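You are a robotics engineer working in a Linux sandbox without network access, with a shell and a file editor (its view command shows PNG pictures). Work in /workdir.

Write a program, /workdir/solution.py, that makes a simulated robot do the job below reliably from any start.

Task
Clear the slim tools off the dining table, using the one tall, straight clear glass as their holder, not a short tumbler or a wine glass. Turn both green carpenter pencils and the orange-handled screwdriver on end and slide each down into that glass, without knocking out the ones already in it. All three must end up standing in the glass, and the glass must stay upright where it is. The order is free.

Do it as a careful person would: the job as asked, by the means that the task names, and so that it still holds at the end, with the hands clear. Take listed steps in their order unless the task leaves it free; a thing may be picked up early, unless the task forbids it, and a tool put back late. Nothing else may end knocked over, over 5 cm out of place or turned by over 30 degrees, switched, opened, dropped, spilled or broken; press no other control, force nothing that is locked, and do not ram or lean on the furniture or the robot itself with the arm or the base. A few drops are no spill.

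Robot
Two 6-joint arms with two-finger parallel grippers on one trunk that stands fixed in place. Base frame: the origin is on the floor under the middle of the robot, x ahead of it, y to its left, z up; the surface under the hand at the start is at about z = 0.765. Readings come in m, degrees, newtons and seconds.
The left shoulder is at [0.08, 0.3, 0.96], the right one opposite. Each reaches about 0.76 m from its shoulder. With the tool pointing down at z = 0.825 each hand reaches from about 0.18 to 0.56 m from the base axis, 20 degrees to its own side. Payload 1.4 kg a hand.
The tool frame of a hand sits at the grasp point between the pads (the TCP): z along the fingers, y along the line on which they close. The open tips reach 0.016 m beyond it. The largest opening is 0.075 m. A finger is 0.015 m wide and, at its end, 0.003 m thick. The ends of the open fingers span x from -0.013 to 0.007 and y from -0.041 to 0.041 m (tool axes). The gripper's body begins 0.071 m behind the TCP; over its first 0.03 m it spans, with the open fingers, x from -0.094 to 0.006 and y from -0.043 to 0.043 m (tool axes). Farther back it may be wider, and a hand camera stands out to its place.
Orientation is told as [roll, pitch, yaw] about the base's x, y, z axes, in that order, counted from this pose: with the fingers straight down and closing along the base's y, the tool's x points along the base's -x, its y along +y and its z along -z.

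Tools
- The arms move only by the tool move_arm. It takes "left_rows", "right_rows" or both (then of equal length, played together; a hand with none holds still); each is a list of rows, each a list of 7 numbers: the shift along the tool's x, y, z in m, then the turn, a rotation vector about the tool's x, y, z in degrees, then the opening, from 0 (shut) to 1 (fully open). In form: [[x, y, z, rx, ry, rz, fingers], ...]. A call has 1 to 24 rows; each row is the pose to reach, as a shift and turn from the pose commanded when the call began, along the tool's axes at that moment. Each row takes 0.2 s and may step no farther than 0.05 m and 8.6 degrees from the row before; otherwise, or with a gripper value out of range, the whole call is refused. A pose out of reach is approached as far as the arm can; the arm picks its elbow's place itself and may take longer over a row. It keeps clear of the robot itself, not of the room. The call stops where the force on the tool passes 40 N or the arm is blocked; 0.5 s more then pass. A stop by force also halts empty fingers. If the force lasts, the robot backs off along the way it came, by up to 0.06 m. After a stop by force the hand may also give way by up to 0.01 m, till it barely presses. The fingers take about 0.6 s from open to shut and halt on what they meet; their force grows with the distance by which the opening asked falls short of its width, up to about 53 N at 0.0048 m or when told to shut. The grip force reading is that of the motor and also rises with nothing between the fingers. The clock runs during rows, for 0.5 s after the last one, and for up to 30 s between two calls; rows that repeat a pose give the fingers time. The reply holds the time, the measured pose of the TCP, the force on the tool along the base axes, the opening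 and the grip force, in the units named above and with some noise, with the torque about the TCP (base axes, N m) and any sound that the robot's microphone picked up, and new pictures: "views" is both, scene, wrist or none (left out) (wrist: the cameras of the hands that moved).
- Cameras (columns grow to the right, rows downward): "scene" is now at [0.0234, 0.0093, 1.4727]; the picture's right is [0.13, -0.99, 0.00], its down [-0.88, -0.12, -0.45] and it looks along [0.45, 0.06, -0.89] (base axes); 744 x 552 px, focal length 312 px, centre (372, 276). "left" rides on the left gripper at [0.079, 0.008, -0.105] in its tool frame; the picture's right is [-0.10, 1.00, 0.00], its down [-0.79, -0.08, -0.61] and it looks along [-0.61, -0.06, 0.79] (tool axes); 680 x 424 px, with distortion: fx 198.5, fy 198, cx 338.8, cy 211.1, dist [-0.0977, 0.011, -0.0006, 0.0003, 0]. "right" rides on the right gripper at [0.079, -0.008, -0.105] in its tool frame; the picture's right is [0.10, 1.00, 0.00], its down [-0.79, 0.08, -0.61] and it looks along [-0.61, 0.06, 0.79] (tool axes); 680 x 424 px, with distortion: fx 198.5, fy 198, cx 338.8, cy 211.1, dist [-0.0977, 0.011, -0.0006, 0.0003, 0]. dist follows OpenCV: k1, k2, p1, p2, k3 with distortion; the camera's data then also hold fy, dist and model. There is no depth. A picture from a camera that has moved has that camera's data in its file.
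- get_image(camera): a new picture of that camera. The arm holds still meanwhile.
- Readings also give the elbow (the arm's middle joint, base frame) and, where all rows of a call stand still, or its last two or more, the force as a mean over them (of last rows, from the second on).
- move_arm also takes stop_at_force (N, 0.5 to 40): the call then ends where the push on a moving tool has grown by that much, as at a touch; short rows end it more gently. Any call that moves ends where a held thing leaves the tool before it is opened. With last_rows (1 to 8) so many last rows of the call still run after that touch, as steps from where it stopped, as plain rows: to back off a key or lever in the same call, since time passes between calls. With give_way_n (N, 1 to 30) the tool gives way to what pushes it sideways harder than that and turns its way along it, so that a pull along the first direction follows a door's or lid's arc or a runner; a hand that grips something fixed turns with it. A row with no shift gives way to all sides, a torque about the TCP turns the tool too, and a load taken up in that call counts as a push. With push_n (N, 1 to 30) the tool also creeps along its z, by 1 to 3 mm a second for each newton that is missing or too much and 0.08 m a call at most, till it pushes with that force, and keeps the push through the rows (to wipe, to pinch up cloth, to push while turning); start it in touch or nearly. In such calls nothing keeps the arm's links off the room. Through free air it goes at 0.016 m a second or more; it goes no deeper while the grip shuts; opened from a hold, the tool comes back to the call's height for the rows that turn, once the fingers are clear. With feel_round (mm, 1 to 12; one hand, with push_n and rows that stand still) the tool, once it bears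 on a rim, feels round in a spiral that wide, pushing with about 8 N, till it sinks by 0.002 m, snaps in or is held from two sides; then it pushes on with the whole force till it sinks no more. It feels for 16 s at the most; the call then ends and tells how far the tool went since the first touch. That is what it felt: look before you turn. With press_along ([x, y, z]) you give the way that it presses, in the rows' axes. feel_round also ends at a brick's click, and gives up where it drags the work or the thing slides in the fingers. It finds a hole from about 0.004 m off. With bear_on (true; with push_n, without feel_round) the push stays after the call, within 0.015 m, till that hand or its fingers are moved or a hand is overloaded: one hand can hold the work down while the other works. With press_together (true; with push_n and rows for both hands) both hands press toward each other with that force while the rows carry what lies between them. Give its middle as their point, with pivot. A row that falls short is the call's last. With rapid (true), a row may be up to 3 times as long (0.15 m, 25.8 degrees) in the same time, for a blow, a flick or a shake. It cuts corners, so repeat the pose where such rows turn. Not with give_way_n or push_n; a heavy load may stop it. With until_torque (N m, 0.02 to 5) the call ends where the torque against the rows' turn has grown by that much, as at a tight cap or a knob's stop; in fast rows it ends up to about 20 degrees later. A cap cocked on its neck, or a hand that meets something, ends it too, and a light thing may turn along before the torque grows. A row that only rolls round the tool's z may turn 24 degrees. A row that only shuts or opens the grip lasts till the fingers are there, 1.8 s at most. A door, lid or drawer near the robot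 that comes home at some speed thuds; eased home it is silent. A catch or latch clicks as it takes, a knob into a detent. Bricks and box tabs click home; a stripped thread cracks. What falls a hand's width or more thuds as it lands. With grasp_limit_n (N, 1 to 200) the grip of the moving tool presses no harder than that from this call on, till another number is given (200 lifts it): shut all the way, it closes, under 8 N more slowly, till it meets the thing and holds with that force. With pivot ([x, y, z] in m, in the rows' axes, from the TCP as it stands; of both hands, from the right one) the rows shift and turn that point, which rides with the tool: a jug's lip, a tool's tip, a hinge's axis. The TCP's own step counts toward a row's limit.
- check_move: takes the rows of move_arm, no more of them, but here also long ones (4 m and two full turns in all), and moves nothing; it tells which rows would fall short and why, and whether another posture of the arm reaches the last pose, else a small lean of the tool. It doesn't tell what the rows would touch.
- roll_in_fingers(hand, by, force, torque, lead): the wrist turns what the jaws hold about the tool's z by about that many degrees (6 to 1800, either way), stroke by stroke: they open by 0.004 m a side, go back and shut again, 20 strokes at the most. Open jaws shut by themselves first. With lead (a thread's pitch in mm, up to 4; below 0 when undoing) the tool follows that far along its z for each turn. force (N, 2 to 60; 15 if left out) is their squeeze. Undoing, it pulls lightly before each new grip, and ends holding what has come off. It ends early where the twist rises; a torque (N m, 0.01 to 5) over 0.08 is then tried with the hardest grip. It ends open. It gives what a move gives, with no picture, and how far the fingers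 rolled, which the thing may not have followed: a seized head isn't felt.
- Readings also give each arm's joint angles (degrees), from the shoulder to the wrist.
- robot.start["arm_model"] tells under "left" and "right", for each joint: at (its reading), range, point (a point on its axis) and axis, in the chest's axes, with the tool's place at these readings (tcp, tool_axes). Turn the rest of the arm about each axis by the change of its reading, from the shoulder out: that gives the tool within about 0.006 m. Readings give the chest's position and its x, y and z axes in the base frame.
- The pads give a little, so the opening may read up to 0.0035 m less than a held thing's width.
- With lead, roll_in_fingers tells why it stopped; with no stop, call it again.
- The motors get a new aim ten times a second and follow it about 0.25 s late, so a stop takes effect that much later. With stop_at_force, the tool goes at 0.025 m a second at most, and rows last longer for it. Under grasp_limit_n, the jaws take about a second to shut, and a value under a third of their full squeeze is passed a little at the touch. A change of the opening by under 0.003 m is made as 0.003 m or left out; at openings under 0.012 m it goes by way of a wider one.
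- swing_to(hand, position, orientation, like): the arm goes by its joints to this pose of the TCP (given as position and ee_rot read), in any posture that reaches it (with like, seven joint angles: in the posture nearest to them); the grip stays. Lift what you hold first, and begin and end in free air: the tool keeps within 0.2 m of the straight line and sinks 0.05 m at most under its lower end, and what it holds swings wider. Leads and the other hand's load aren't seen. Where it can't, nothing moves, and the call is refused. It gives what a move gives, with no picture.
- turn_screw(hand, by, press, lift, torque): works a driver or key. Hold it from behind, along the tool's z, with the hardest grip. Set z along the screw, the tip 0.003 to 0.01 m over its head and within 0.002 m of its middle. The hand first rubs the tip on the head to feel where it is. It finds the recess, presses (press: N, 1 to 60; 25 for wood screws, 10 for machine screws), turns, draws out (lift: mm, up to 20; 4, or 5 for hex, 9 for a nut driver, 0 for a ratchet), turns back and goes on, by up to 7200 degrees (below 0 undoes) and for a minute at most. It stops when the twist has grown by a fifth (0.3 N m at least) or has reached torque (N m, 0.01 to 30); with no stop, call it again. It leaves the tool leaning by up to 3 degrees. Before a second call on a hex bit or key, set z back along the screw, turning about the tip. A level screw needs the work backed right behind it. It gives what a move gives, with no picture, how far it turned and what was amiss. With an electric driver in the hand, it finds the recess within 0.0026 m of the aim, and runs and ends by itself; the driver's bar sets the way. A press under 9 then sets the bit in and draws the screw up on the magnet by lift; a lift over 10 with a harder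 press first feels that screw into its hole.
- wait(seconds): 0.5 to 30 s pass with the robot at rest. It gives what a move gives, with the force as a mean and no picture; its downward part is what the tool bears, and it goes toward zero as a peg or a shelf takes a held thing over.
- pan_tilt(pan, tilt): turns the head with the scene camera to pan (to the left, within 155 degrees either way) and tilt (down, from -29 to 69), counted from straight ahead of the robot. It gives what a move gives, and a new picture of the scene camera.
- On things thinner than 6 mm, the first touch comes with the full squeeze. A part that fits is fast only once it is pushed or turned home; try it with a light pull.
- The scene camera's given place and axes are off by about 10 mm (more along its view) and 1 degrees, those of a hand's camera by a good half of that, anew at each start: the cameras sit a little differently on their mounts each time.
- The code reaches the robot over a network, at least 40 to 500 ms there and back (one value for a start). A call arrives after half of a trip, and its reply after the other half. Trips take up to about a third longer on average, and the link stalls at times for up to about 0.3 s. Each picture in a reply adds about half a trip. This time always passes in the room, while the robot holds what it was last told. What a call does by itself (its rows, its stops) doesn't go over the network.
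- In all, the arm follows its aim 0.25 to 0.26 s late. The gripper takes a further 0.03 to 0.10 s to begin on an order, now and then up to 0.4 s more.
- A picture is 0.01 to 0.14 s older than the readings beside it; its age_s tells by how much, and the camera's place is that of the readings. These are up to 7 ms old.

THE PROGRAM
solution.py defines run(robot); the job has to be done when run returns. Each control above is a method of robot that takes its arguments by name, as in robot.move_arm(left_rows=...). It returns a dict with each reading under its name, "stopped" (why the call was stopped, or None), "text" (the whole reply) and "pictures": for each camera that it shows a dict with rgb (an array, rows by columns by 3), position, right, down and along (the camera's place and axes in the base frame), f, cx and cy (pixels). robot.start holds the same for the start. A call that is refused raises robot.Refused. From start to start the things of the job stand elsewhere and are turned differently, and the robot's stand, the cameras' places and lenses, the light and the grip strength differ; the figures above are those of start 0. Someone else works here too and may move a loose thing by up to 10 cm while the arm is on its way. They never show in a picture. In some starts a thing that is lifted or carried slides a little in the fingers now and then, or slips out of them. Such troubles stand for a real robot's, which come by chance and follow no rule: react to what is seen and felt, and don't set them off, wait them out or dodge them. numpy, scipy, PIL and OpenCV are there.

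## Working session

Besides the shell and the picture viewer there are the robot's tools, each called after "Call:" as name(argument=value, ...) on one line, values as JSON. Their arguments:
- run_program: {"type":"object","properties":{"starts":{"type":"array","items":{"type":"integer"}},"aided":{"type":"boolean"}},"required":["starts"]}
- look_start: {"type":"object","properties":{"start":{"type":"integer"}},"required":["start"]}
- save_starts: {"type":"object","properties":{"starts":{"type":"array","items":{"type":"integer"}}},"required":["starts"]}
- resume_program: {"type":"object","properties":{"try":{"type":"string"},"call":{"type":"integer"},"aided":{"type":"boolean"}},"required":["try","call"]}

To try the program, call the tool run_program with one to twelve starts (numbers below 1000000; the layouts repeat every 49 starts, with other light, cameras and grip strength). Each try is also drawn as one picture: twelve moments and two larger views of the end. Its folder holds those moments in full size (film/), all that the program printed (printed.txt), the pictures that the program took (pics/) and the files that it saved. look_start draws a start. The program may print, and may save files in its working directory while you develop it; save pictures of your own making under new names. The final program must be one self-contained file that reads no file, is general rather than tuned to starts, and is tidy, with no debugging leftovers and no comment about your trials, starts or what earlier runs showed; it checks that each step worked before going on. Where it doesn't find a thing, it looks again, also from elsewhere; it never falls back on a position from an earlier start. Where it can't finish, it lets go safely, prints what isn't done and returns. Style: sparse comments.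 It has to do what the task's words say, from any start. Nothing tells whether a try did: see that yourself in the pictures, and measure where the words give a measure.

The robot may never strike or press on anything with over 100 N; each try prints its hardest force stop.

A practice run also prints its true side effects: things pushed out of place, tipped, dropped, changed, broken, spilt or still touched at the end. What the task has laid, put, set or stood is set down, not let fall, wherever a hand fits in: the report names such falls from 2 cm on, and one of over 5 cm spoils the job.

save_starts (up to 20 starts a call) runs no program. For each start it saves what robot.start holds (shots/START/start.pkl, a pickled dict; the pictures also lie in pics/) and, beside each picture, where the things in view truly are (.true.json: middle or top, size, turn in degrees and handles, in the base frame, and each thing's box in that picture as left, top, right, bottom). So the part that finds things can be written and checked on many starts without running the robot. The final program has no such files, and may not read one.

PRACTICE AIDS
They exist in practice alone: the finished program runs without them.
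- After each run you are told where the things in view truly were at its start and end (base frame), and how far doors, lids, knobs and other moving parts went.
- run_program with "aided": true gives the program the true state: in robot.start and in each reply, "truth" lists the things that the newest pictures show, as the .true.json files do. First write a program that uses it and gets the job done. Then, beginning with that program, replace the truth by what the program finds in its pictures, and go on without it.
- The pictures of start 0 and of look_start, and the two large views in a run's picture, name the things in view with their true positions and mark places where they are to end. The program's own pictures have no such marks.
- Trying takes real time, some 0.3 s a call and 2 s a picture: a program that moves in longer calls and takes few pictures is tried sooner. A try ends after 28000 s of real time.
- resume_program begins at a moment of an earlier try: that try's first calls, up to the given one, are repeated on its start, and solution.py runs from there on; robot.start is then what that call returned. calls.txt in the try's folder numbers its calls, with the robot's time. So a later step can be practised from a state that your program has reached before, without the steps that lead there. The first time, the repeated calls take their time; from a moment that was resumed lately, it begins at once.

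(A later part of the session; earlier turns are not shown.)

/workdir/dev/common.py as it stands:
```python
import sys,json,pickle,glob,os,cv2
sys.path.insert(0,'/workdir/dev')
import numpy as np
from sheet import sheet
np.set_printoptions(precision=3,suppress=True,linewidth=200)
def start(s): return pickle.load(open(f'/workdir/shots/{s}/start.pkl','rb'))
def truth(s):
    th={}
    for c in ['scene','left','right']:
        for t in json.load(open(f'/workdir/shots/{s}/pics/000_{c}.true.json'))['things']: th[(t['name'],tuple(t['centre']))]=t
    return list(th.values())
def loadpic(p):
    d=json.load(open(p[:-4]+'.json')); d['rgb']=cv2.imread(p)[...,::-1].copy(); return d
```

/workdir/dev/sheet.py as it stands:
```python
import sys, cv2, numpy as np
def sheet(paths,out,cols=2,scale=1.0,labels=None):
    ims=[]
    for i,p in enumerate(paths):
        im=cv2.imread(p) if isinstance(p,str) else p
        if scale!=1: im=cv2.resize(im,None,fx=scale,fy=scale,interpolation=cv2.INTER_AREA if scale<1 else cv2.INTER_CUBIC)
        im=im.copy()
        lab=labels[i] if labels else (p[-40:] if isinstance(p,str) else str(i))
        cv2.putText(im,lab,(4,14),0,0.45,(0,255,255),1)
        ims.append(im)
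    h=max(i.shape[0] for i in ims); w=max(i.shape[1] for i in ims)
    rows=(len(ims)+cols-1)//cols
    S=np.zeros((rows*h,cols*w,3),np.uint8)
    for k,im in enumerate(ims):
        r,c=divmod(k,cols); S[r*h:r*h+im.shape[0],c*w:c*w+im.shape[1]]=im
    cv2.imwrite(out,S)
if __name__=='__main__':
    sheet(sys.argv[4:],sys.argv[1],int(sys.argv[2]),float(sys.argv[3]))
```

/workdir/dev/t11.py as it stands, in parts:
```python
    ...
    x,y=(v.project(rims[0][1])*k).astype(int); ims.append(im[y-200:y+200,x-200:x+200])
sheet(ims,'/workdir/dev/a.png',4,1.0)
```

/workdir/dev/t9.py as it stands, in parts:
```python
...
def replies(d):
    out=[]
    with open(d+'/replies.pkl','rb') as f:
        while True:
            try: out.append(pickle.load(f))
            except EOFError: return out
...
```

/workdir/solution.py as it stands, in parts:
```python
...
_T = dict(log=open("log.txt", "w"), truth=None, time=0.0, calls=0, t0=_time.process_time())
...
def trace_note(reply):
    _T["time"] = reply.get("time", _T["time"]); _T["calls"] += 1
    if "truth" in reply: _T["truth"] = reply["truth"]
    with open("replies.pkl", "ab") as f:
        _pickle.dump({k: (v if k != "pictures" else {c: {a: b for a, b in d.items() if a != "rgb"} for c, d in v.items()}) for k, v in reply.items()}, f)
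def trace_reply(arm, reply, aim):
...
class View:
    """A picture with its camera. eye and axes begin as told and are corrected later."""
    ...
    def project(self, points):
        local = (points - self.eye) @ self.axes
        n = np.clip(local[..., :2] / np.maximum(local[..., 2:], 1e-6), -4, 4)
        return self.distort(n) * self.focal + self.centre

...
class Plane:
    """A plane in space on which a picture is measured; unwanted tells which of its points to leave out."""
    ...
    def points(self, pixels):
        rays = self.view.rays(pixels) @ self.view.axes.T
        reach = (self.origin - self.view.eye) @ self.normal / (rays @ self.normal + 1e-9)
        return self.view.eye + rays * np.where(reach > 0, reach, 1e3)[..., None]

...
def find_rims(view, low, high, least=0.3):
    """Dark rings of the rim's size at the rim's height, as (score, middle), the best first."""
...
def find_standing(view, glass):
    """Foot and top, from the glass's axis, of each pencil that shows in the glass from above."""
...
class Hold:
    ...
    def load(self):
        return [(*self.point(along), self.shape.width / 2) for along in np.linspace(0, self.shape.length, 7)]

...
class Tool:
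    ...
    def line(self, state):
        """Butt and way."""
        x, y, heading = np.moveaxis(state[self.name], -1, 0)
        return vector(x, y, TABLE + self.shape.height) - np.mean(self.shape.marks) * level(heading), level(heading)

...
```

View /workdir/runs/009_start12/film.png

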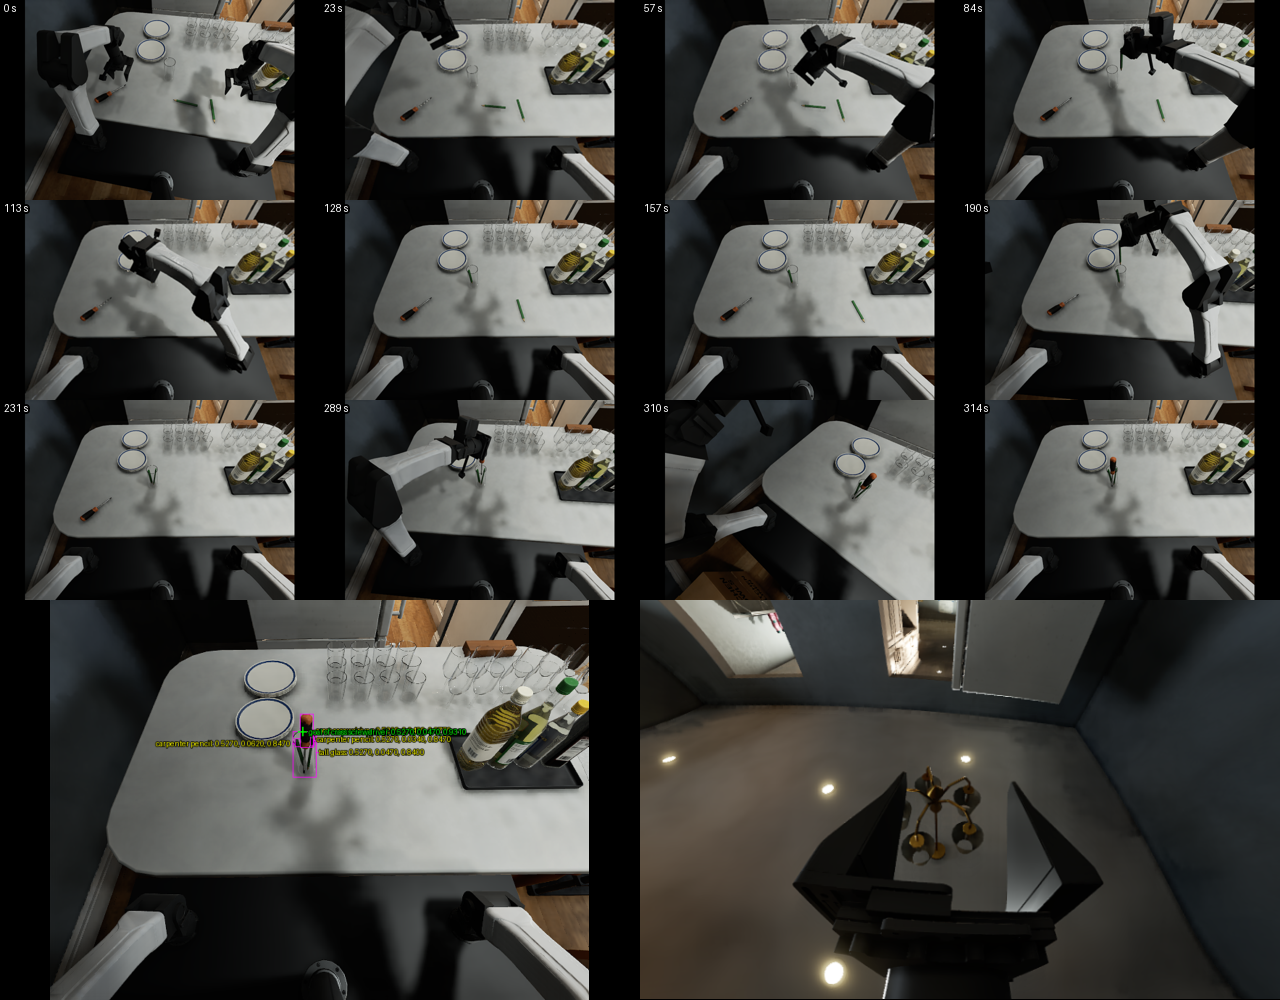

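```bash
cd /workdir && grep -vE "lying|fingertip|route|move|   hold|   rim" runs/009_start12/log.txt | cut -c1-190
```

```text
[  6   15.8]    PLACED pencil 1 [ 0.3445 -0.2371  0.7685]
[  6   15.8]    PLACED pencil 2 [ 0.3566 -0.0909  0.7685]
[  6   15.8]    PLACED screwdriver 3 [0.3067 0.3999 0.7805]
[  6   15.8]   look scene {'screwdriver 3', 'pencil 1', 'pencil 2'} | pencil 1: [-8. -4.] 0d | pencil 2: [-8. -1.] 1d | screwdriver 3: [-15.  -6.] -2d
[  6   15.8]   look scene {'screwdriver 3', 'pencil 1', 'pencil 2'} | pencil 1: [-1.  1.] -0d | pencil 2: [-1.  3.] 1d | screwdriver 3: [-8. -1.] -2d
[  6   15.8]   look scene {'screwdriver 3', 'pencil 1', 'pencil 2'} | pencil 1: [-1.  1.] -0d | pencil 2: [-1.  3.] 1d | screwdriver 3: [-7. -0.] -2d
[  6   15.8]   look right {'pencil 1', 'pencil 2'} | pencil 1: [-3. -2.] -0d | pencil 2: [-2. -0.] 0d | screwdriver 3: [-5. -3.] -3d
[  6   15.8]   look left {'screwdriver 3', 'pencil 1', 'pencil 2'} | pencil 1: [-2. -2.] -0d | pencil 2: [-1.  0.] 1d | screwdriver 3: [-5. -2.] -3d
[  9   26.9]   look left {'screwdriver 3', 'glass', 'pencil 2'} | pencil 1: [-2.  0.] -0d | pencil 2: [-1.  2.] 1d | screwdriver 3: [-7. -2.] -3d | glass [-3.  1.]
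[  9   26.9] PLAN pencil 2 Plan(cost=np.float64(1.8381794465448582), hand='right', grip=Grip(at=0.017, side=1, tilt=20, lean=0, skew=0, cost=0.4), target=None)
[ 14   45.5]   look right {'screwdriver 3', 'glass', 'pencil 1', 'pencil 2'} | pencil 1: [-6. -1.] -1d | pencil 2: [-4.  0.] 0d | screwdriver 3: [-6. -5.] -3d | glass [-5. -2.]
[ 16   49.6]   look right {'glass', 'pencil 1', 'pencil 2'} | pencil 1: [-6. -1.] -1d | pencil 2: [-4.  0.] 0d | screwdriver 3: [-7. -5.] -3d | glass [-5. -2.]
[ 16   49.6] PLAN pencil 2 Plan(cost=np.float64(1.8701058684051777), hand='right', grip=Grip(at=0.017, side=1, tilt=20, lean=0, skew=0, cost=0.4), target=None)
[ 18   56.9]   look scene {'screwdriver 3', 'glass', 'pencil 1', 'pencil 2'} | pencil 1: [-6. -1.] -1d | pencil 2: [-4.  0.] 0d | screwdriver 3: [-6. -5.] -3d | glass [-5. -2.]
[ 19   56.9]   look right {'screwdriver 3', 'glass', 'pencil 2'} | pencil 1: [-6. -2.] -1d | pencil 2: [-4. -1.] 0d | screwdriver 3: [-6. -5.] -3d | glass [-4. -4.]
[ 19   56.9] PLAN pencil 2 Plan(cost=np.float64(1.8565569350100368), hand='right', grip=Grip(at=0.017, side=1, tilt=20, lean=0, skew=0, cost=0.4), target=None)
[ 22   66.1]   look right {'pencil 1', 'pencil 2'} | pencil 1: [-7. -2.] -1d | pencil 2: [-4. -1.] 0d | screwdriver 3: [-6. -6.] -3d | glass [-4. -4.]
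[ 24   67.7]   look right {'pencil 1', 'pencil 2'} | pencil 1: [-7. -2.] -1d | pencil 2: [-5. -1.] 0d | screwdriver 3: [-6. -6.] -3d | glass [-5. -4.]
[ 25   69.4]    touch 0.0 0.8689
[ 26   70.4]    touch 0.003 1.7177
[ 27   71.4]    touch 0.006 4.7453
[ 29   74.6]    heading 52.5 0.9327
[ 33   83.2]    held right [False  True] [[0.0, -0.0, -18.0], [0.0, -0.0, -2.0]] 0.1045
[ 33   83.2]    held scene [False  True] [[-0.0, -4.0, -31.0], [0.0, -2.0, 1.0]] 1.1085
[ 33   83.2]   look both (True, [np.True_, np.True_]) | pencil 1: [-7. -2.] -1d | screwdriver 3: [-6. -6.] -3d | glass [-5. -4.]
[ 33   83.2]    heading 52.5 0.3228
[ 33   83.2]    entry [6. 8.] [6. 8.] 1.0535
[ 36   86.1]    held right [False  True] [[1.0, -0.0, -19.0], [1.0, -0.0, -1.0]] 0.9716
[ 36   86.1]    held scene [False  True] [[0.0, -1.0, -31.0], [-0.0, 1.0, 1.0]] 0.5622
[ 36   86.1]   look both (True, [np.True_, np.True_]) | pencil 1: [-7. -2.] -1d | screwdriver 3: [-6. -6.] -3d | glass [-5. -4.]
[ 38   88.8]    down 0.917 1.0535
[ 39   90.0]    down 0.905 0.8905
[ 40   91.0]    down 0.893 -1.9486
[ 41   92.0]    down 0.881 -0.2531
[ 42   93.0]    down 0.869 1.5086
[ 44   93.0]    held right [False  True] [[-0.0, 0.0, -17.0], [-1.0, 1.0, -1.0]] 1.4287
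[ 44   93.0]    held scene [False  True] [[-0.0, 1.0, -30.0], [-0.0, 3.0, 0.0]] 1.4406
[ 44   93.0]   look both (True, [np.True_, np.True_]) | pencil 1: [-7. -2.] -1d | screwdriver 3: [-6. -6.] -3d | glass [-5. -4.]
[ 45   94.6]    down 0.857 -3.027
[ 46   95.8]    down 0.845 3.6129
[ 47   97.1]    down 0.833 -0.5432
[ 48   98.1]    down 0.821 -0.4308
[ 49   99.1]    down 0.809 1.8194
[ 50  100.1]    down 0.797 -2.1175
[ 51  101.1]    down 0.785 0.423
[ 51  101.1]    RELEASE at 8.395
[ 57  113.2]   look right {'glass', 'pencil 1'} | pencil 1: [-7. -2.] -1d | screwdriver 3: [-6. -6.] -3d | glass [-5. -4.]
[ 57  113.2]    standing 13.6386 [[12.0, 3.0], [-9.0, 21.0]]
[ 57  113.2]    standing 0.0 [[6.0, 3.0], [-9.0, 21.0]]
[ 62  128.1]   look scene {'screwdriver 3', 'glass', 'pencil 1'} | pencil 1: [-7. -2.] -1d | screwdriver 3: [-6. -6.] -3d | glass [-5. -4.]
[ 62  128.1]   look scene {'screwdriver 3', 'glass', 'pencil 1'} | pencil 1: [-7. -2.] -1d | screwdriver 3: [-6. -6.] -3d | glass [-5. -4.]
[ 62  128.1]   look scene {'screwdriver 3', 'glass', 'pencil 1'} | pencil 1: [-6. -2.] -1d | screwdriver 3: [-5. -6.] -3d | glass [-4. -4.]
[ 62  128.1] PLAN pencil 1 Plan(cost=np.float64(1.165591716568306), hand='right', grip=Grip(at=0.017, side=1, tilt=20, lean=0, skew=0, cost=0.4), target=None)
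[ 64  136.9]   look scene {'screwdriver 3', 'glass', 'pencil 1'} | pencil 1: [-6. -2.] -1d | screwdriver 3: [-5. -6.] -3d | glass [-4. -4.]
[ 65  136.9]   look right {'pencil 1'} | pencil 1: [-7. -3.] -1d | screwdriver 3: [-5. -6.] -3d | glass [-4. -5.]
[ 65  136.9] PLAN pencil 1 Plan(cost=np.float64(1.1632117356760685), hand='right', grip=Grip(at=0.017, side=1, tilt=20, lean=0, skew=0, cost=0.4), target=None)
[ 67  141.2]   look right {'pencil 1'} | pencil 1: [-7. -3.] -1d | screwdriver 3: [-5. -6.] -3d | glass [-4. -5.]
[ 69  142.8]   look right set() | pencil 1: [ 0. 97.] -10d | screwdriver 3: [-5. -6.] -3d | glass [-4. -5.]
[ 69  142.8] SETBACK the pencil is no longer where it was
[ 75  157.3]    PLACED pencil 1 [ 0.3382 -0.3318  0.7685]
[ 75  157.3]   look scene {'screwdriver 3', 'glass', 'pencil 1'} | pencil 1: [-7. -3.] -1d | screwdriver 3: [-5. -6.] -3d | glass [-4. -5.]
[ 75  157.3]   look scene {'screwdriver 3', 'glass', 'pencil 1'} | pencil 1: [-6. -3.] -1d | screwdriver 3: [-5. -6.] -3d | glass [-4. -5.]
[ 75  157.3]   look scene {'screwdriver 3', 'glass', 'pencil 1'} | pencil 1: [-6. -3.] -1d | screwdriver 3: [-5. -6.] -3d | glass [-4. -5.]
[ 75  157.3] PLAN pencil 1 Plan(cost=np.float64(1.3186832293734807), hand='right', grip=Grip(at=0.018, side=1, tilt=28, lean=0, skew=0, cost=0), target=None)
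[ 77  166.6]   look scene {'screwdriver 3', 'glass', 'pencil 1'} | pencil 1: [-6. -3.] -1d | screwdriver 3: [-5. -6.] -3d | glass [-4. -5.]
[ 78  166.6]   look right {'pencil 1'} | pencil 1: [-6. -4.] -1d | screwdriver 3: [-4. -7.] -3d | glass [-4. -5.]
[ 78  166.6] PLAN pencil 1 Plan(cost=np.float64(1.3222482333846244), hand='right', grip=Grip(at=0.018, side=1, tilt=28, lean=0, skew=0, cost=0), target=None)
[ 80  170.4]   look right {'pencil 1'} | pencil 1: [-7. -4.] -1d | screwdriver 3: [-4. -7.] -3d | glass [-4. -5.]
[ 82  172.1]   look right {'pencil 1'} | pencil 1: [-6. -4.] -1d | screwdriver 3: [-5. -7.] -3d | glass [-4. -5.]
[ 83  173.5]    touch 0.0 -1.754
[ 84  174.5]    touch 0.003 1.2748
[ 85  175.5]    touch 0.006 4.0626
[ 87  178.6]    heading 75.0 0.5156
[ 90  186.2]    held right [False False] [[-1.0, 0.0, -16.0], [0.0, 0.0, 19.0]] 0.2798
[ 90  186.2]    held scene [False False] [[-0.0, -1.0, -30.0], [-0.0, -1.0, -1.0]] 0.1237
[ 90  186.2]   look both (True, [np.True_, np.True_]) | screwdriver 3: [-4. -7.] -3d | glass [-4. -6.]
[ 90  186.2]    heading 75.0 0.2533
[ 90  186.2]    entry [-7. -7.] [-4. -4.] 1.5099
[ 93  189.3]    held right [False  True] [[-0.0, -0.0, -15.0], [0.0, -0.0, -1.0]] 0.0526
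[ 93  189.3]    held scene [False False] [[-1.0, -0.0, -28.0], [0.0, -2.0, 0.0]] 0.1541
[ 93  189.3]   look both (True, [np.True_, np.True_]) | screwdriver 3: [-4. -7.] -3d | glass [-4. -6.]
[ 95  192.9]    down 0.917 -0.8727
[ 96  194.1]    down 0.905 2.2318
[ 97  195.3]    down 0.893 -2.3256
[ 98  196.5]    down 0.881 2.0866
[ 99  197.7]    down 0.869 1.3066
[101  197.7]    held right [False False] [[-0.0, -0.0, -16.0], [2.0, 2.0, 57.0]] 0.0112
[101  197.7]   look both (True, [np.True_, False]) | screwdriver 3: [-4. -7.] -3d | glass [-4. -6.]
[102  199.5]    down 0.857 -0.7021
[103  200.7]    down 0.845 3.0897
[104  201.9]    down 0.833 -0.7436
[105  203.0]    down 0.821 1.021
[106  204.0]    down 0.809 -0.5427
[107  205.2]    down 0.797 -0.4475
[108  206.2]    down 0.7921 1.5295
[108  206.2]    RELEASE at 16.5911
[113  216.4]   look right {'glass'} | screwdriver 3: [-4. -7.] -3d | glass [-4. -6.]
[113  216.4]    standing 12.0071 [[9.0, 6.0], [-9.0, 21.0]]
[113  216.4]    standing 7.4742 [[-0.0, -12.0], [6.0, -22.0]]
[118  231.0]   look scene {'screwdriver 3', 'glass'} | screwdriver 3: [-4. -7.] -3d | glass [-4. -6.]
[118  231.0]   look scene {'screwdriver 3', 'glass'} | screwdriver 3: [-4. -7.] -3d | glass [-4. -6.]
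[118  231.0]   look scene {'screwdriver 3', 'glass'} | screwdriver 3: [-4. -7.] -3d | glass [-4. -6.]
[118  231.0] PLAN screwdriver 3 Plan(cost=np.float64(0.5150424470633646), hand='left', grip=Grip(at=0.05, side=1, tilt=25, lean=0, skew=0, cost=0.0), target=None)
[121  242.1]   look left {'screwdriver 3'} | screwdriver 3: [-4. -6.] -3d | glass [-4. -6.]
[123  247.1]   look left {'screwdriver 3', 'glass'} | screwdriver 3: [-4. -6.] -3d | glass [-3. -5.]
[123  247.1] PLAN screwdriver 3 Plan(cost=np.float64(0.5426416832030665), hand='left', grip=Grip(at=0.05, side=1, tilt=25, lean=0, skew=0, cost=0.0), target=None)
[125  253.6]   look scene {'screwdriver 3', 'glass'} | screwdriver 3: [-4. -6.] -3d | glass [-3. -5.]
[126  253.6]   look left {'glass'} | screwdriver 3: [-3. -6.] -3d | glass [-3. -5.]
[126  253.6] PLAN screwdriver 3 Plan(cost=np.float64(0.5434460492751514), hand='left', grip=Grip(at=0.05, side=1, tilt=25, lean=0, skew=0, cost=0.0), target=None)
[128  257.7]   look left {'screwdriver 3'} | screwdriver 3: [-4. -5.] -3d | glass [-3. -5.]
[130  259.3]   look left {'screwdriver 3'} | screwdriver 3: [-4. -5.] -3d | glass [-4. -4.]
[131  260.9]    touch 0.0 0.1223
[132  261.9]    touch 0.003 2.8581
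[133  262.9]    touch 0.006 5.1294
[135  266.4]    heading -30.0 0.542
[139  277.5]    blade left 0.2087 52 False
[139  277.5]    held left [ True False] [[0.0, -0.0, 4.0], [-2.0, -4.0, 34.0]] 3.4891
[139  277.5]    blade scene 0.1479 41 False
[139  277.5]    held scene [ True False] [[1.0, -9.0, -1.0], [7.0, -14.0, 40.0]] 3.5802
[139  277.5]   look both (True, [np.True_, np.True_]) | glass [-4. -4.]
[139  277.5]    heading -30.0 0.0986
[139  277.5]    entry [-17.  -0.] [-9. -5.] 5.1645
[142  280.6]    blade left 0.2375 55 False
[142  280.6]    held left [ True False] [[1.0, 2.0, 1.0], [2.0, 0.0, 28.0]] 2.1032
[142  280.6]    blade left 0.1458 62 False
[142  280.6]    blade scene 0.3 75 True
[142  280.6]    held scene [ True False] [[-0.0, 1.0, -2.0], [0.0, 1.0, 5.0]] 0.3473
[142  280.6]   look both (True, [np.True_, np.True_]) | glass [-4. -4.]
[144  283.6]    down 0.917 -1.2697
[145  284.9]    down 0.905 1.0754
[146  286.1]    down 0.893 -2.8866
[147  287.2]    down 0.881 3.0221
[148  288.4]    down 0.869 1.1484
[150  288.4]    blade left 0.1402 40 False
[150  288.4]    held left [ True False] [[1.0, 1.0, 2.0], [5.0, 3.0, 44.0]] 11.798
[150  288.4]    blade left 0.0853 52 True
[150  288.4]    blade scene 0.3 73 True
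[150  288.4]    held scene [ True False] [[-0.0, 0.0, -6.0], [-0.0, 1.0, 3.0]] 0.7854
[150  288.4]   look both (True, [np.True_, np.True_]) | glass [-4. -4.]
[151  290.3]    down 0.857 -1.1254
[152  291.5]    down 0.845 0.9409
[153  292.8]    down 0.833 1.956
[154  293.8]    down 0.821 -0.4201
[155  294.8]    down 0.809 -0.8249
[156  296.0]    down 0.797 -2.124
[157  297.0]    down 0.785 2.8457
[158  298.2]    down 0.7733 1.6519
[158  298.2]    RELEASE at -2.1377
[166  314.3]   look scene set() | glass [-4. -4.]
[166  314.3]   look scene set() | glass [-4. -4.]
[166  314.3]   look scene {'glass'} | glass [-4. -4.]
```

Call:
run_program(starts=[0,1,3,4,5,6,7,8,9,10], aided=true)

```text
start 0: the program ran to its end; ended at 1010 s after 574 calls; force stops 0; side effects: none; picture: runs/010_start0/film.png
truly, at the start (base frame, m): carpenter pencil middle [0.249, -0.041, 0.768], turned -12.0 degrees; tall glass middle [0.377, 0.213, 0.84], turned 84.0 degrees; carpenter pencil middle [0.286, -0.272, 0.768], turned -42.0 degrees; cross screwdriver middle [0.398, 0.379, 0.78], turned -1.0 degrees; vegetable oil bottle middle [0.55, -0.586, 0.905], turned 101.0 degrees; lid middle [0.55, -0.586, 1.036], turned 101.0 degrees; elderflower bottle middle [0.55, -0.674, 0.918], turned 109.0 degrees; blue-rimmed plate middle [0.735, 0.1, 0.786], turned 89.0 degrees; blue-rimmed plate middle [0.734, 0.1, 0.78], turned 91.0 degrees; blue-rimmed plate middle [0.734, 0.101, 0.773], turned 91.0 degrees
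truly, at the end (base frame, m): carpenter pencil middle [0.383, 0.198, 0.848], turned -78.0 degrees; tall glass middle [0.377, 0.213, 0.84], turned 84.0 degrees; carpenter pencil middle [0.372, 0.229, 0.848], turned 98.0 degrees; cross screwdriver middle [0.376, 0.22, 0.876], turned -6.0 degrees
Setback: the pencil is not in line with the glass
Setback: the pencil is no longer where it was
Setback: the screwdriver did not slide down
Setback: the screwdriver did not slide down
Setback: the screwdriver did not slide down
Setback: the screwdriver did not slide down
Setback: the screwdriver did not slide down
Setback: the screwdriver did not slide down
Setback: the screwdriver did not slide down
Setback: the screwdriver did not slide down
Setback: the screwdriver did not slide down
Setback: the screwdriver did not slide down
Setback: the screwdriver did not slide down
Setback: the screwdriver did not slide down
All three stand in the glass.

start 1: the program ran to its end; ended at 564 s after 275 calls; force stops 0; side effects: none; picture: runs/010_start1/film.png
truly, at the start (base frame, m): carpenter pencil middle [0.094, -0.48, 0.768], turned 147.0 degrees; tall glass middle [0.224, -0.233, 0.84], turned 108.0 degrees; carpenter pencil middle [0.151, -0.575, 0.768], turned -132.0 degrees; cross screwdriver middle [0.409, -0.092, 0.78], turned 58.0 degrees; blue-rimmed plate middle [0.697, -0.414, 0.786], turned 44.0 degrees; blue-rimmed plate middle [0.696, -0.413, 0.78], turned 46.0 degrees; blue-rimmed plate middle [0.697, -0.413, 0.773], turned 46.0 degrees; tumbler middle [0.602, -0.687, 0.813], turned 46.0 degrees
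truly, at the end (base frame, m): carpenter pencil middle [0.217, -0.23, 0.846], turned 39.0 degrees; tall glass middle [0.225, -0.229, 0.84], turned 110.0 degrees; carpenter pencil middle [0.237, -0.234, 0.847], turned -122.0 degrees; cross screwdriver middle [0.225, -0.221, 0.879], turned 61.0 degrees
Setback: the left arm was stopped: stopped in row 5 (left hand): the held thing left the tool; the commanded pose is now the measured one
Setback: the pencil did not slide down
All three stand in the glass.

start 3: the program ran to its end; ended at 432 s after 197 calls; force stops 0; side effects: none; picture: runs/010_start3/film.png
truly, at the start (base frame, m): carpenter pencil middle [0.289, -0.198, 0.768], turned -151.0 degrees; tall glass middle [0.453, -0.026, 0.84], turned -12.0 degrees; carpenter pencil middle [0.333, -0.331, 0.768], turned -31.0 degrees; cross screwdriver middle [0.36, 0.257, 0.78], turned -89.0 degrees; vegetable oil bottle middle [0.6, -0.636, 0.905], turned 101.0 degrees; lid middle [0.6, -0.636, 1.036], turned 101.0 degrees
truly, at the end (base frame, m): carpenter pencil middle [0.457, -0.02, 0.846], turned -96.0 degrees; tall glass middle [0.453, -0.026, 0.84], turned -12.0 degrees; carpenter pencil middle [0.436, -0.023, 0.848], turned 102.0 degrees; cross screwdriver middle [0.45, -0.026, 0.878], turned -108.0 degrees
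Setback: the screwdriver did not slide down
Not done: 1 pencil not in the glass

start 4: the program ran to its end; ended at 397 s after 200 calls; force stops 0; side effects: none; picture: runs/010_start4/film.png
truly, at the start (base frame, m): carpenter pencil middle [0.307, 0.074, 0.768], turned 120.0 degrees; tall glass middle [0.513, 0.3, 0.84], turned 0.0 degrees; carpenter pencil middle [0.5, -0.072, 0.768], turned -27.0 degrees; cross screwdriver middle [0.334, 0.313, 0.78], turned -180.0 degrees; vegetable oil bottle middle [0.6, -0.536, 0.905], turned 101.0 degrees; elderflower bottle middle [0.6, -0.624, 0.918], turned 109.0 degrees; blue-rimmed plate middle [0.785, 0.15, 0.786], turned 89.0 degrees; blue-rimmed plate middle [0.784, 0.15, 0.78], turned 91.0 degrees; blue-rimmed plate middle [0.784, 0.151, 0.773], turned 91.0 degrees; bottle tray middle [0.6, -0.67, 0.775], turned 90.0 degrees
truly, at the end (base frame, m): carpenter pencil middle [0.526, 0.306, 0.847], turned -100.0 degrees; tall glass middle [0.513, 0.3, 0.84], turned 0.0 degrees; carpenter pencil middle [0.523, 0.292, 0.847], turned -168.0 degrees; cross screwdriver middle [0.5, 0.304, 0.879], turned -53.0 degrees
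All three stand in the glass.

start 5: the program ran to its end; ended at 704 s after 347 calls; force stops 0; side effects: none; picture: runs/010_start5/film.png
truly, at the start (base frame, m): carpenter pencil middle [0.313, -0.059, 0.768], turned 135.0 degrees; tall glass middle [0.334, 0.164, 0.84], turned -38.0 degrees; carpenter pencil middle [0.422, -0.152, 0.768], turned 4.0 degrees; cross screwdriver middle [0.37, 0.32, 0.78], turned 2.0 degrees; vegetable oil bottle middle [0.6, -0.586, 0.905], turned 101.0 degrees; elderflower bottle middle [0.6, -0.674, 0.918], turned 109.0 degrees; blue-rimmed plate middle [0.785, 0.1, 0.786], turned 89.0 degrees; blue-rimmed plate middle [0.784, 0.1, 0.78], turned 91.0 degrees; blue-rimmed plate middle [0.784, 0.101, 0.773], turned 91.0 degrees
truly, at the end (base frame, m): carpenter pencil middle [0.333, 0.166, 0.846], turned -19.0 degrees; tall glass middle [0.334, 0.162, 0.84], turned -35.0 degrees; carpenter pencil middle [0.327, 0.152, 0.847], turned 8.0 degrees; cross screwdriver middle [0.336, 0.168, 0.876], turned -69.0 degrees
Setback: the pencil is not in line with the glass
Setback: the pencil is not in line with the glass
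Setback: the pencil is not in line with the glass
Setback: the pencil is no longer where it was
Setback: the pencil is not in line with the glass
Setback: the pencil is not in line with the glass
Setback: the pencil is not in line with the glass
Setback: the pencil is not in line with the glass
Setback: the pencil is not in line with the glass
All three stand in the glass.

start 6: the program ran to its end; ended at 355 s after 165 calls; force stops 0; side effects: none; picture: runs/010_start6/film.png
truly, at the start (base frame, m): carpenter pencil middle [0.381, -0.154, 0.768], turned 146.0 degrees; tall glass middle [0.479, -0.019, 0.84], turned -56.0 degrees; carpenter pencil middle [0.455, -0.349, 0.768], turned -101.0 degrees; cross screwdriver middle [0.575, 0.194, 0.78], turned -61.0 degrees; vegetable oil bottle middle [0.6, -0.536, 0.905], turned 101.0 degrees; lid middle [0.6, -0.536, 1.036], turned 101.0 degrees; elderflower bottle middle [0.6, -0.624, 0.918], turned 109.0 degrees; lid middle [0.6, -0.624, 1.06], turned 109.0 degrees; blue-rimmed plate middle [0.785, 0.15, 0.786], turned 89.0 degrees; blue-rimmed plate middle [0.784, 0.15, 0.78], turned 91.0 degrees; blue-rimmed plate middle [0.784, 0.151, 0.773], turned 91.0 degrees; bottle tray middle [0.6, -0.67, 0.775], turned 90.0 degrees
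truly, at the end (base frame, m): carpenter pencil middle [0.477, -0.007, 0.847], turned -29.0 degrees; tall glass middle [0.479, -0.019, 0.84], turned -56.0 degrees; carpenter pencil middle [0.49, -0.016, 0.846], turned -83.0 degrees; cross screwdriver middle [0.474, -0.024, 0.878], turned -80.0 degrees
Setback: the screwdriver is no longer where it was
All three stand in the glass.

start 7: the program ran to its end; ended at 1233 s after 371 calls; force stops 0; side effects: none; picture: runs/010_start7/film.png
truly, at the start (base frame, m): carpenter pencil middle [0.364, -0.239, 0.768], turned 14.0 degrees; tall glass middle [0.399, -0.119, 0.84], turned -108.0 degrees; carpenter pencil middle [0.367, -0.445, 0.768], turned -115.0 degrees; cross screwdriver middle [0.342, 0.153, 0.78], turned -1.0 degrees; vegetable oil bottle middle [0.6, -0.586, 0.905], turned 101.0 degrees; lid middle [0.6, -0.586, 1.036], turned 101.0 degrees; elderflower bottle middle [0.6, -0.674, 0.918], turned 109.0 degrees; blue-rimmed plate middle [0.785, 0.1, 0.786], turned 89.0 degrees; blue-rimmed plate middle [0.784, 0.1, 0.78], turned 91.0 degrees; blue-rimmed plate middle [0.784, 0.101, 0.773], turned 91.0 degrees
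truly, at the end (base frame, m): carpenter pencil middle [0.415, -0.11, 0.848], turned 65.0 degrees; tall glass middle [0.399, -0.119, 0.84], turned -108.0 degrees; carpenter pencil middle [0.405, -0.117, 0.847], turned -160.0 degrees; cross screwdriver middle [0.342, 0.153, 0.78], turned -1.0 degrees
Setback: the pencil did not slide down
Setback: the screwdriver is no longer where it was
Setback: the screwdriver is no longer where it was
Setback: the screwdriver is no longer where it was
Setback: the screwdriver is no longer where it was
Setback: the screwdriver is no longer where it was
Not done: 1 pencil and 1 screwdriver not in the glass

start 8: the program ran to its end; ended at 417 s after 189 calls; force stops 0; side effects: none; picture: runs/010_start8/film.png
truly, at the start (base frame, m): carpenter pencil middle [0.48, -0.168, 0.768], turned 101.0 degrees; tall glass middle [0.425, 0.074, 0.84], turned 116.0 degrees; carpenter pencil middle [0.374, -0.373, 0.768], turned -25.0 degrees; cross screwdriver middle [0.431, 0.229, 0.78], turned 57.0 degrees; vegetable oil bottle middle [0.55, -0.536, 0.905], turned 101.0 degrees; lid middle [0.55, -0.536, 1.036], turned 101.0 degrees; elderflower bottle middle [0.55, -0.624, 0.918], turned 109.0 degrees; blue-rimmed plate middle [0.735, 0.15, 0.786], turned 89.0 degrees; blue-rimmed plate middle [0.734, 0.15, 0.78], turned 91.0 degrees; blue-rimmed plate middle [0.734, 0.151, 0.773], turned 91.0 degrees; lid middle [0.55, -0.624, 1.06], turned 109.0 degrees; bottle tray middle [0.55, -0.67, 0.775], turned 90.0 degrees; condiment bottle middle [0.55, -0.712, 0.885], turned 85.0 degrees; wine glass middle [0.788, -0.517, 0.852], turned 93.0 degrees
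truly, at the end (base frame, m): carpenter pencil middle [0.441, 0.072, 0.848], turned 138.0 degrees; tall glass middle [0.425, 0.074, 0.84], turned 115.0 degrees; carpenter pencil middle [0.416, 0.083, 0.847], turned 7.0 degrees; cross screwdriver middle [0.426, 0.068, 0.878], turned -9.0 degrees
All three stand in the glass.

start 9: the program ran to its end; ended at 374 s after 202 calls; force stops 0; side effects: none; picture: runs/010_start9/film.png
truly, at the start (base frame, m): carpenter pencil middle [0.372, -0.013, 0.768], turned -180.0 degrees; tall glass middle [0.445, 0.056, 0.84], turned 173.0 degrees; carpenter pencil middle [0.295, -0.058, 0.768], turned -12.0 degrees; cross screwdriver middle [0.453, 0.5, 0.78], turned 136.0 degrees; vegetable oil bottle middle [0.6, -0.486, 0.905], turned 101.0 degrees; elderflower bottle middle [0.6, -0.574, 0.918], turned 109.0 degrees; bottle tray middle [0.6, -0.62, 0.775], turned 90.0 degrees; condiment bottle middle [0.6, -0.662, 0.885], turned 85.0 degrees; blue-rimmed plate middle [0.785, 0.2, 0.786], turned 89.0 degrees; blue-rimmed plate middle [0.784, 0.2, 0.78], turned 91.0 degrees; blue-rimmed plate middle [0.784, 0.201, 0.773], turned 91.0 degrees
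truly, at the end (base frame, m): carpenter pencil middle [0.439, 0.059, 0.846], turned -26.0 degrees; tall glass middle [0.445, 0.056, 0.84], turned 173.0 degrees; carpenter pencil middle [0.448, 0.072, 0.848], turned 118.0 degrees; cross screwdriver middle [0.448, 0.06, 0.877], turned -84.0 degrees
Setback: the screwdriver did not slide down
All three stand in the glass.

start 10: the program ran to its end; ended at 625 s after 266 calls; force stops 0; side effects: none; picture: runs/010_start10/film.png
truly, at the start (base frame, m): carpenter pencil middle [0.344, -0.164, 0.768], turned -91.0 degrees; tall glass middle [0.406, 0.11, 0.84], turned -2.0 degrees; carpenter pencil middle [0.39, -0.281, 0.768], turned -94.0 degrees; cross screwdriver middle [0.44, 0.297, 0.78], turned 100.0 degrees; vegetable oil bottle middle [0.6, -0.536, 0.905], turned 101.0 degrees; lid middle [0.6, -0.536, 1.036], turned 101.0 degrees; elderflower bottle middle [0.6, -0.624, 0.918], turned 109.0 degrees; lid middle [0.6, -0.624, 1.06], turned 109.0 degrees; blue-rimmed plate middle [0.785, 0.15, 0.786], turned 89.0 degrees; blue-rimmed plate middle [0.784, 0.15, 0.78], turned 91.0 degrees; bottle tray middle [0.6, -0.67, 0.775], turned 90.0 degrees; blue-rimmed plate middle [0.784, 0.151, 0.773], turned 91.0 degrees
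truly, at the end (base frame, m): carpenter pencil middle [0.402, 0.126, 0.847], turned -6.0 degrees; tall glass middle [0.406, 0.11, 0.84], turned -3.0 degrees; carpenter pencil middle [0.398, 0.105, 0.847], turned -131.0 degrees; cross screwdriver middle [0.407, 0.109, 0.878], turned -45.0 degrees
Setback: the pencil is no longer where it was
Setback: the pencil did not slide down
Setback: the pencil did not slide down
Setback: the pencil did not slide down
Not done: 1 pencil not in the glass
```

```bash
cd /workdir && cat > dev/lg.sh <<'EOF'
#!/bin/bash
# lg.sh run pattern from to
awk -v a=${3:-0} -v b=${4:-9999} '{n=substr($0,2,3)+0; if (n>=a && n<=b) print}' /workdir/runs/$1/log.txt | grep -E "$2" | sed -E 's/np\.(float64|True_|False_)\(?/\1/g; s/float64//g; s/  +/ /g; s/array//g' | cut -c1-${W:-170}
EOF
chmod +x dev/lg.sh; dev/lg.sh 010_start0 "SETB|RELEASE|entry|standing|PLAN" | cut -c1-150 | uniq -f2 | head -70
```

```text
[ 9 29.5] PLAN pencil 1 Plan(cost=3.1595243054666207), hand='right', grip=Grip(at=0.113, side=-1, tilt=28, lean=0, skew=0, cost=2), target=None)
[ 16 55.2] PLAN pencil 1 Plan(cost=3.2718054429389434), hand='right', grip=Grip(at=0.113, side=-1, tilt=28, lean=0, skew=0, cost=2), target=None)
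[ 19 68.6] PLAN pencil 1 Plan(cost=3.216229652515255), hand='right', grip=Grip(at=0.113, side=-1, tilt=28, lean=0, skew=0, cost=2), target=None)
[ 32 90.4] entry [7. 7.] [ 3. 10.] 0.8844
[ 43 102.7] SETBACK the pencil is not in line with the glass
[ 48 109.7] entry [-5. 9.] [-5. 9.] 1.636
[ 66 130.0] RELEASE at 19.324
[ 72 142.2] standing 5.3547 [[12.0, 24.0], [-20.0, -11.0]]
[ 72 142.2] standing -2.2309 [[12.0, 24.0], [-20.0, -11.0]]
[ 77 157.8] PLAN pencil 3 Plan(cost=0.5792083573152812), hand='right', grip=Grip(at=0.018, side=1, tilt=28, lean=0, skew=0, cost=0), target=None)
[ 80 166.6] PLAN pencil 3 Plan(cost=0.605294596198561), hand='right', grip=Grip(at=0.018, side=1, tilt=28, lean=0, skew=0, cost=0), target=None)
[ 82 171.2] SETBACK the pencil is no longer where it was
[ 87 185.6] PLAN pencil 3 Plan(cost=4.1822324206813555), hand='right', grip=Grip(at=0.113, side=-1, tilt=20, lean=0, skew=0, cost=2.6), target=None)
[ 90 194.3] PLAN pencil 3 Plan(cost=4.213316719662373), hand='right', grip=Grip(at=0.113, side=-1, tilt=20, lean=0, skew=0, cost=2.6), target=None)
[103 217.2] entry [ 6. -8.] [ 6. -8.] 3.109
[120 235.3] RELEASE at 28.4821
[126 247.4] standing 4.5174 [[21.0, -0.0], [-12.0, -20.0]]
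[126 247.4] standing 4.3774 [[15.0, 21.0], [-20.0, -11.0]]
[131 262.9] PLAN screwdriver 2 Plan(cost=3.1310863325171625), hand='left', grip=Grip(at=0.055, side=-1, tilt=0, lean=0, skew=0, cost=0.0), target=(([0
[136 287.2] PLAN screwdriver 2 Plan(cost=3.1276473317606976), hand='left', grip=Grip(at=0.055, side=-1, tilt=0, lean=0, skew=0, cost=0.0), target=(([0
[139 302.1] PLAN screwdriver 2 Plan(cost=3.1281200330866517), hand='left', grip=Grip(at=0.055, side=-1, tilt=0, lean=0, skew=0, cost=0.0), target=(([0
[161 349.4] PLAN screwdriver 4 Plan(cost=0.8357837201331808), hand='left', grip=Grip(at=0.05, side=1, tilt=25, lean=0, skew=0, cost=0.0), target=None)
[164 361.8] PLAN screwdriver 4 Plan(cost=0.8378420392341654), hand='left', grip=Grip(at=0.05, side=1, tilt=25, lean=0, skew=0, cost=0.0), target=None)
[177 387.4] entry [15. 8.] [10. 0.] 5.8912
[194 407.4] RELEASE at 38.6226
[195 410.9] SETBACK the screwdriver did not slide down
[199 415.2] entry [15. 8.] [5. 9.] 6.7094
[216 435.8] RELEASE at 39.6178
[217 439.3] SETBACK the screwdriver did not slide down
[221 443.6] entry [-9. 15.] [-0. 17.] 6.8052
[238 463.9] RELEASE at 37.9334
[239 467.3] SETBACK the screwdriver did not slide down
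[254 500.4] PLAN screwdriver 5 Plan(cost=0.8584516993836282), hand='left', grip=Grip(at=0.05, side=1, tilt=15, lean=0, skew=0, cost=0.3333333333333333
[257 510.6] PLAN screwdriver 5 Plan(cost=0.8589235526069159), hand='left', grip=Grip(at=0.05, side=1, tilt=15, lean=0, skew=0, cost=0.3333333333333333
[270 534.2] entry [15. 8.] [10. 0.] 5.8912
[287 554.8] RELEASE at 37.0521
[288 558.1] SETBACK the screwdriver did not slide down
[292 562.6] entry [15. 8.] [5. 9.] 6.7094
[309 584.3] RELEASE at 39.6982
[310 587.9] SETBACK the screwdriver did not slide down
[314 592.3] entry [-9. 15.] [-0. 17.] 6.8052
[331 612.3] RELEASE at 38.6123
[332 615.8] SETBACK the screwdriver did not slide down
[347 648.5] PLAN screwdriver 6 Plan(cost=0.4412287234095873), hand='left', grip=Grip(at=0.05, side=1, tilt=25, lean=0, skew=0, cost=0.0), target=None)
[350 661.1] PLAN screwdriver 6 Plan(cost=0.44141016571062563), hand='left', grip=Grip(at=0.05, side=1, tilt=25, lean=0, skew=0, cost=0.0), target=None
[362 681.2] entry [15. 8.] [10. 0.] 5.8912
[379 701.6] RELEASE at 39.1034
[380 704.9] SETBACK the screwdriver did not slide down
[384 709.3] entry [15. 8.] [5. 9.] 6.7094
[401 730.0] RELEASE at 38.5222
[402 733.5] SETBACK the screwdriver did not slide down
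[406 737.9] entry [-9. 15.] [-0. 17.] 6.8052
[423 757.5] RELEASE at 38.1704
[424 761.0] SETBACK the screwdriver did not slide down
[439 793.8] PLAN screwdriver 7 Plan(cost=1.2788051182330786), hand='left', grip=Grip(at=0.05, side=1, tilt=25, lean=-12, skew=0, cost=0.8), target=Non
[442 804.2] PLAN screwdriver 7 Plan(cost=1.2790011995573887), hand='left', grip=Grip(at=0.05, side=1, tilt=25, lean=-12, skew=0, cost=0.8), target=Non
[454 825.9] entry [15. 8.] [10. 0.] 5.8912
[471 846.3] RELEASE at 41.7913
[472 849.5] SETBACK the screwdriver did not slide down
[476 854.0] entry [15. 8.] [5. 9.] 6.7094
[493 874.0] RELEASE at 39.4706
[494 877.4] SETBACK the screwdriver did not slide down
[498 881.8] entry [-9. 15.] [-0. 17.] 6.8052
[515 901.5] RELEASE at 38.8472
[516 904.9] SETBACK the screwdriver did not slide down
[530 936.1] PLAN screwdriver 8 Plan(cost=0.875089210165702), hand='left', grip=Grip(at=0.05, side=1, tilt=15, lean=0, skew=0, cost=0.3333333333333333)
[533 946.9] PLAN screwdriver 8 Plan(cost=0.8728080322558275), hand='left', grip=Grip(at=0.05, side=1, tilt=15, lean=0, skew=0, cost=0.3333333333333333
[545 965.8] entry [15. 8.] [10. 0.] 5.8912
[566 990.4] RELEASE at 0.5687
```

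```bash
cd /workdir && cat > dev/tops.py <<'EOF'
# crops of the top views with the fitted pencils, for runs given
import os,sys,re; os.chdir('/tmp'); sys.path.insert(0,'/workdir'); sys.path.insert(0,'/workdir/dev')
from common import *
import solution as S, time, types
S._T['log']=open(os.devnull,'w')
def picname(d,call):
    # map trace call number -> picture file, by counting picture replies
    R=[]
    with open(d+'/replies.pkl','rb') as f:
        while True:
            try: R.append(pickle.load(f))
            except EOFError: break
    files=sorted(p for p in glob.glob(d+'/pics/*.png') if not os.path.basename(p).startswith('000'))
    n=sum(1 for r in R[1:call] if r.get('pictures'))
    return files[n-1]
if __name__=='__main__':
  ims=[]
  for run in sys.argv[1:]:
    d='/workdir/runs/'+run
    calls=sorted({int(l[1:4]) for l in open(d+'/log.txt') if ' standing ' in l})
    for k0,c in enumerate(calls):
        p=picname(d,c); cam=p[:-4].split('_')[-1]
        pic=loadpic(p); v=S.View({'pictures':{cam:pic}},cam,{})
        c0=S.Plane(v,S.RIM*S.UP,S.UP).points(v.eye[None,:0].sum()+np.array([339.,180.]))
        best=None
        for dz in np.arange(-0.02,0.021,0.005):
            v.eye=v.told[0]+dz*S.UP
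            r=S.find_rims(v,c0-0.1,c0+0.1)
            if r and (best is None or r[0][0]>best[0]): best=(r[0][0],r[0][1],dz)
        if best is None: print('no rim',p); continue
        v.eye=v.told[0]+best[2]*S.UP; g=best[1]*(1,1,0)
        f=S.find_standing(v,g)
        im=cv2.imread(p); k=4; im=cv2.resize(im,None,fx=k,fy=k,interpolation=cv2.INTER_CUBIC)
        for e in f:
            a,b=(v.project(g+e)+0.5)*k
            cv2.line(im,tuple(a.astype(int)),tuple(b.astype(int)),(0,0,255),1); cv2.circle(im,tuple(b.astype(int)),4,(255,0,0),1)
        x,y=(v.project(best[1])*k).astype(int); im=im[y-140:y+140,x-140:x+140].copy()
        cv2.putText(im,f'{run[4:]} {os.path.basename(p)[:3]} n={len(f)}',(2,14),0,0.5,(0,255,255),1); ims.append(im)
  sheet(ims,'/workdir/dev/a.png',6,1.0)
EOF
python3 dev/tops.py 010_start{0,1,3,4,5,6,7,8,9,10}
```

```text
(no output)
```

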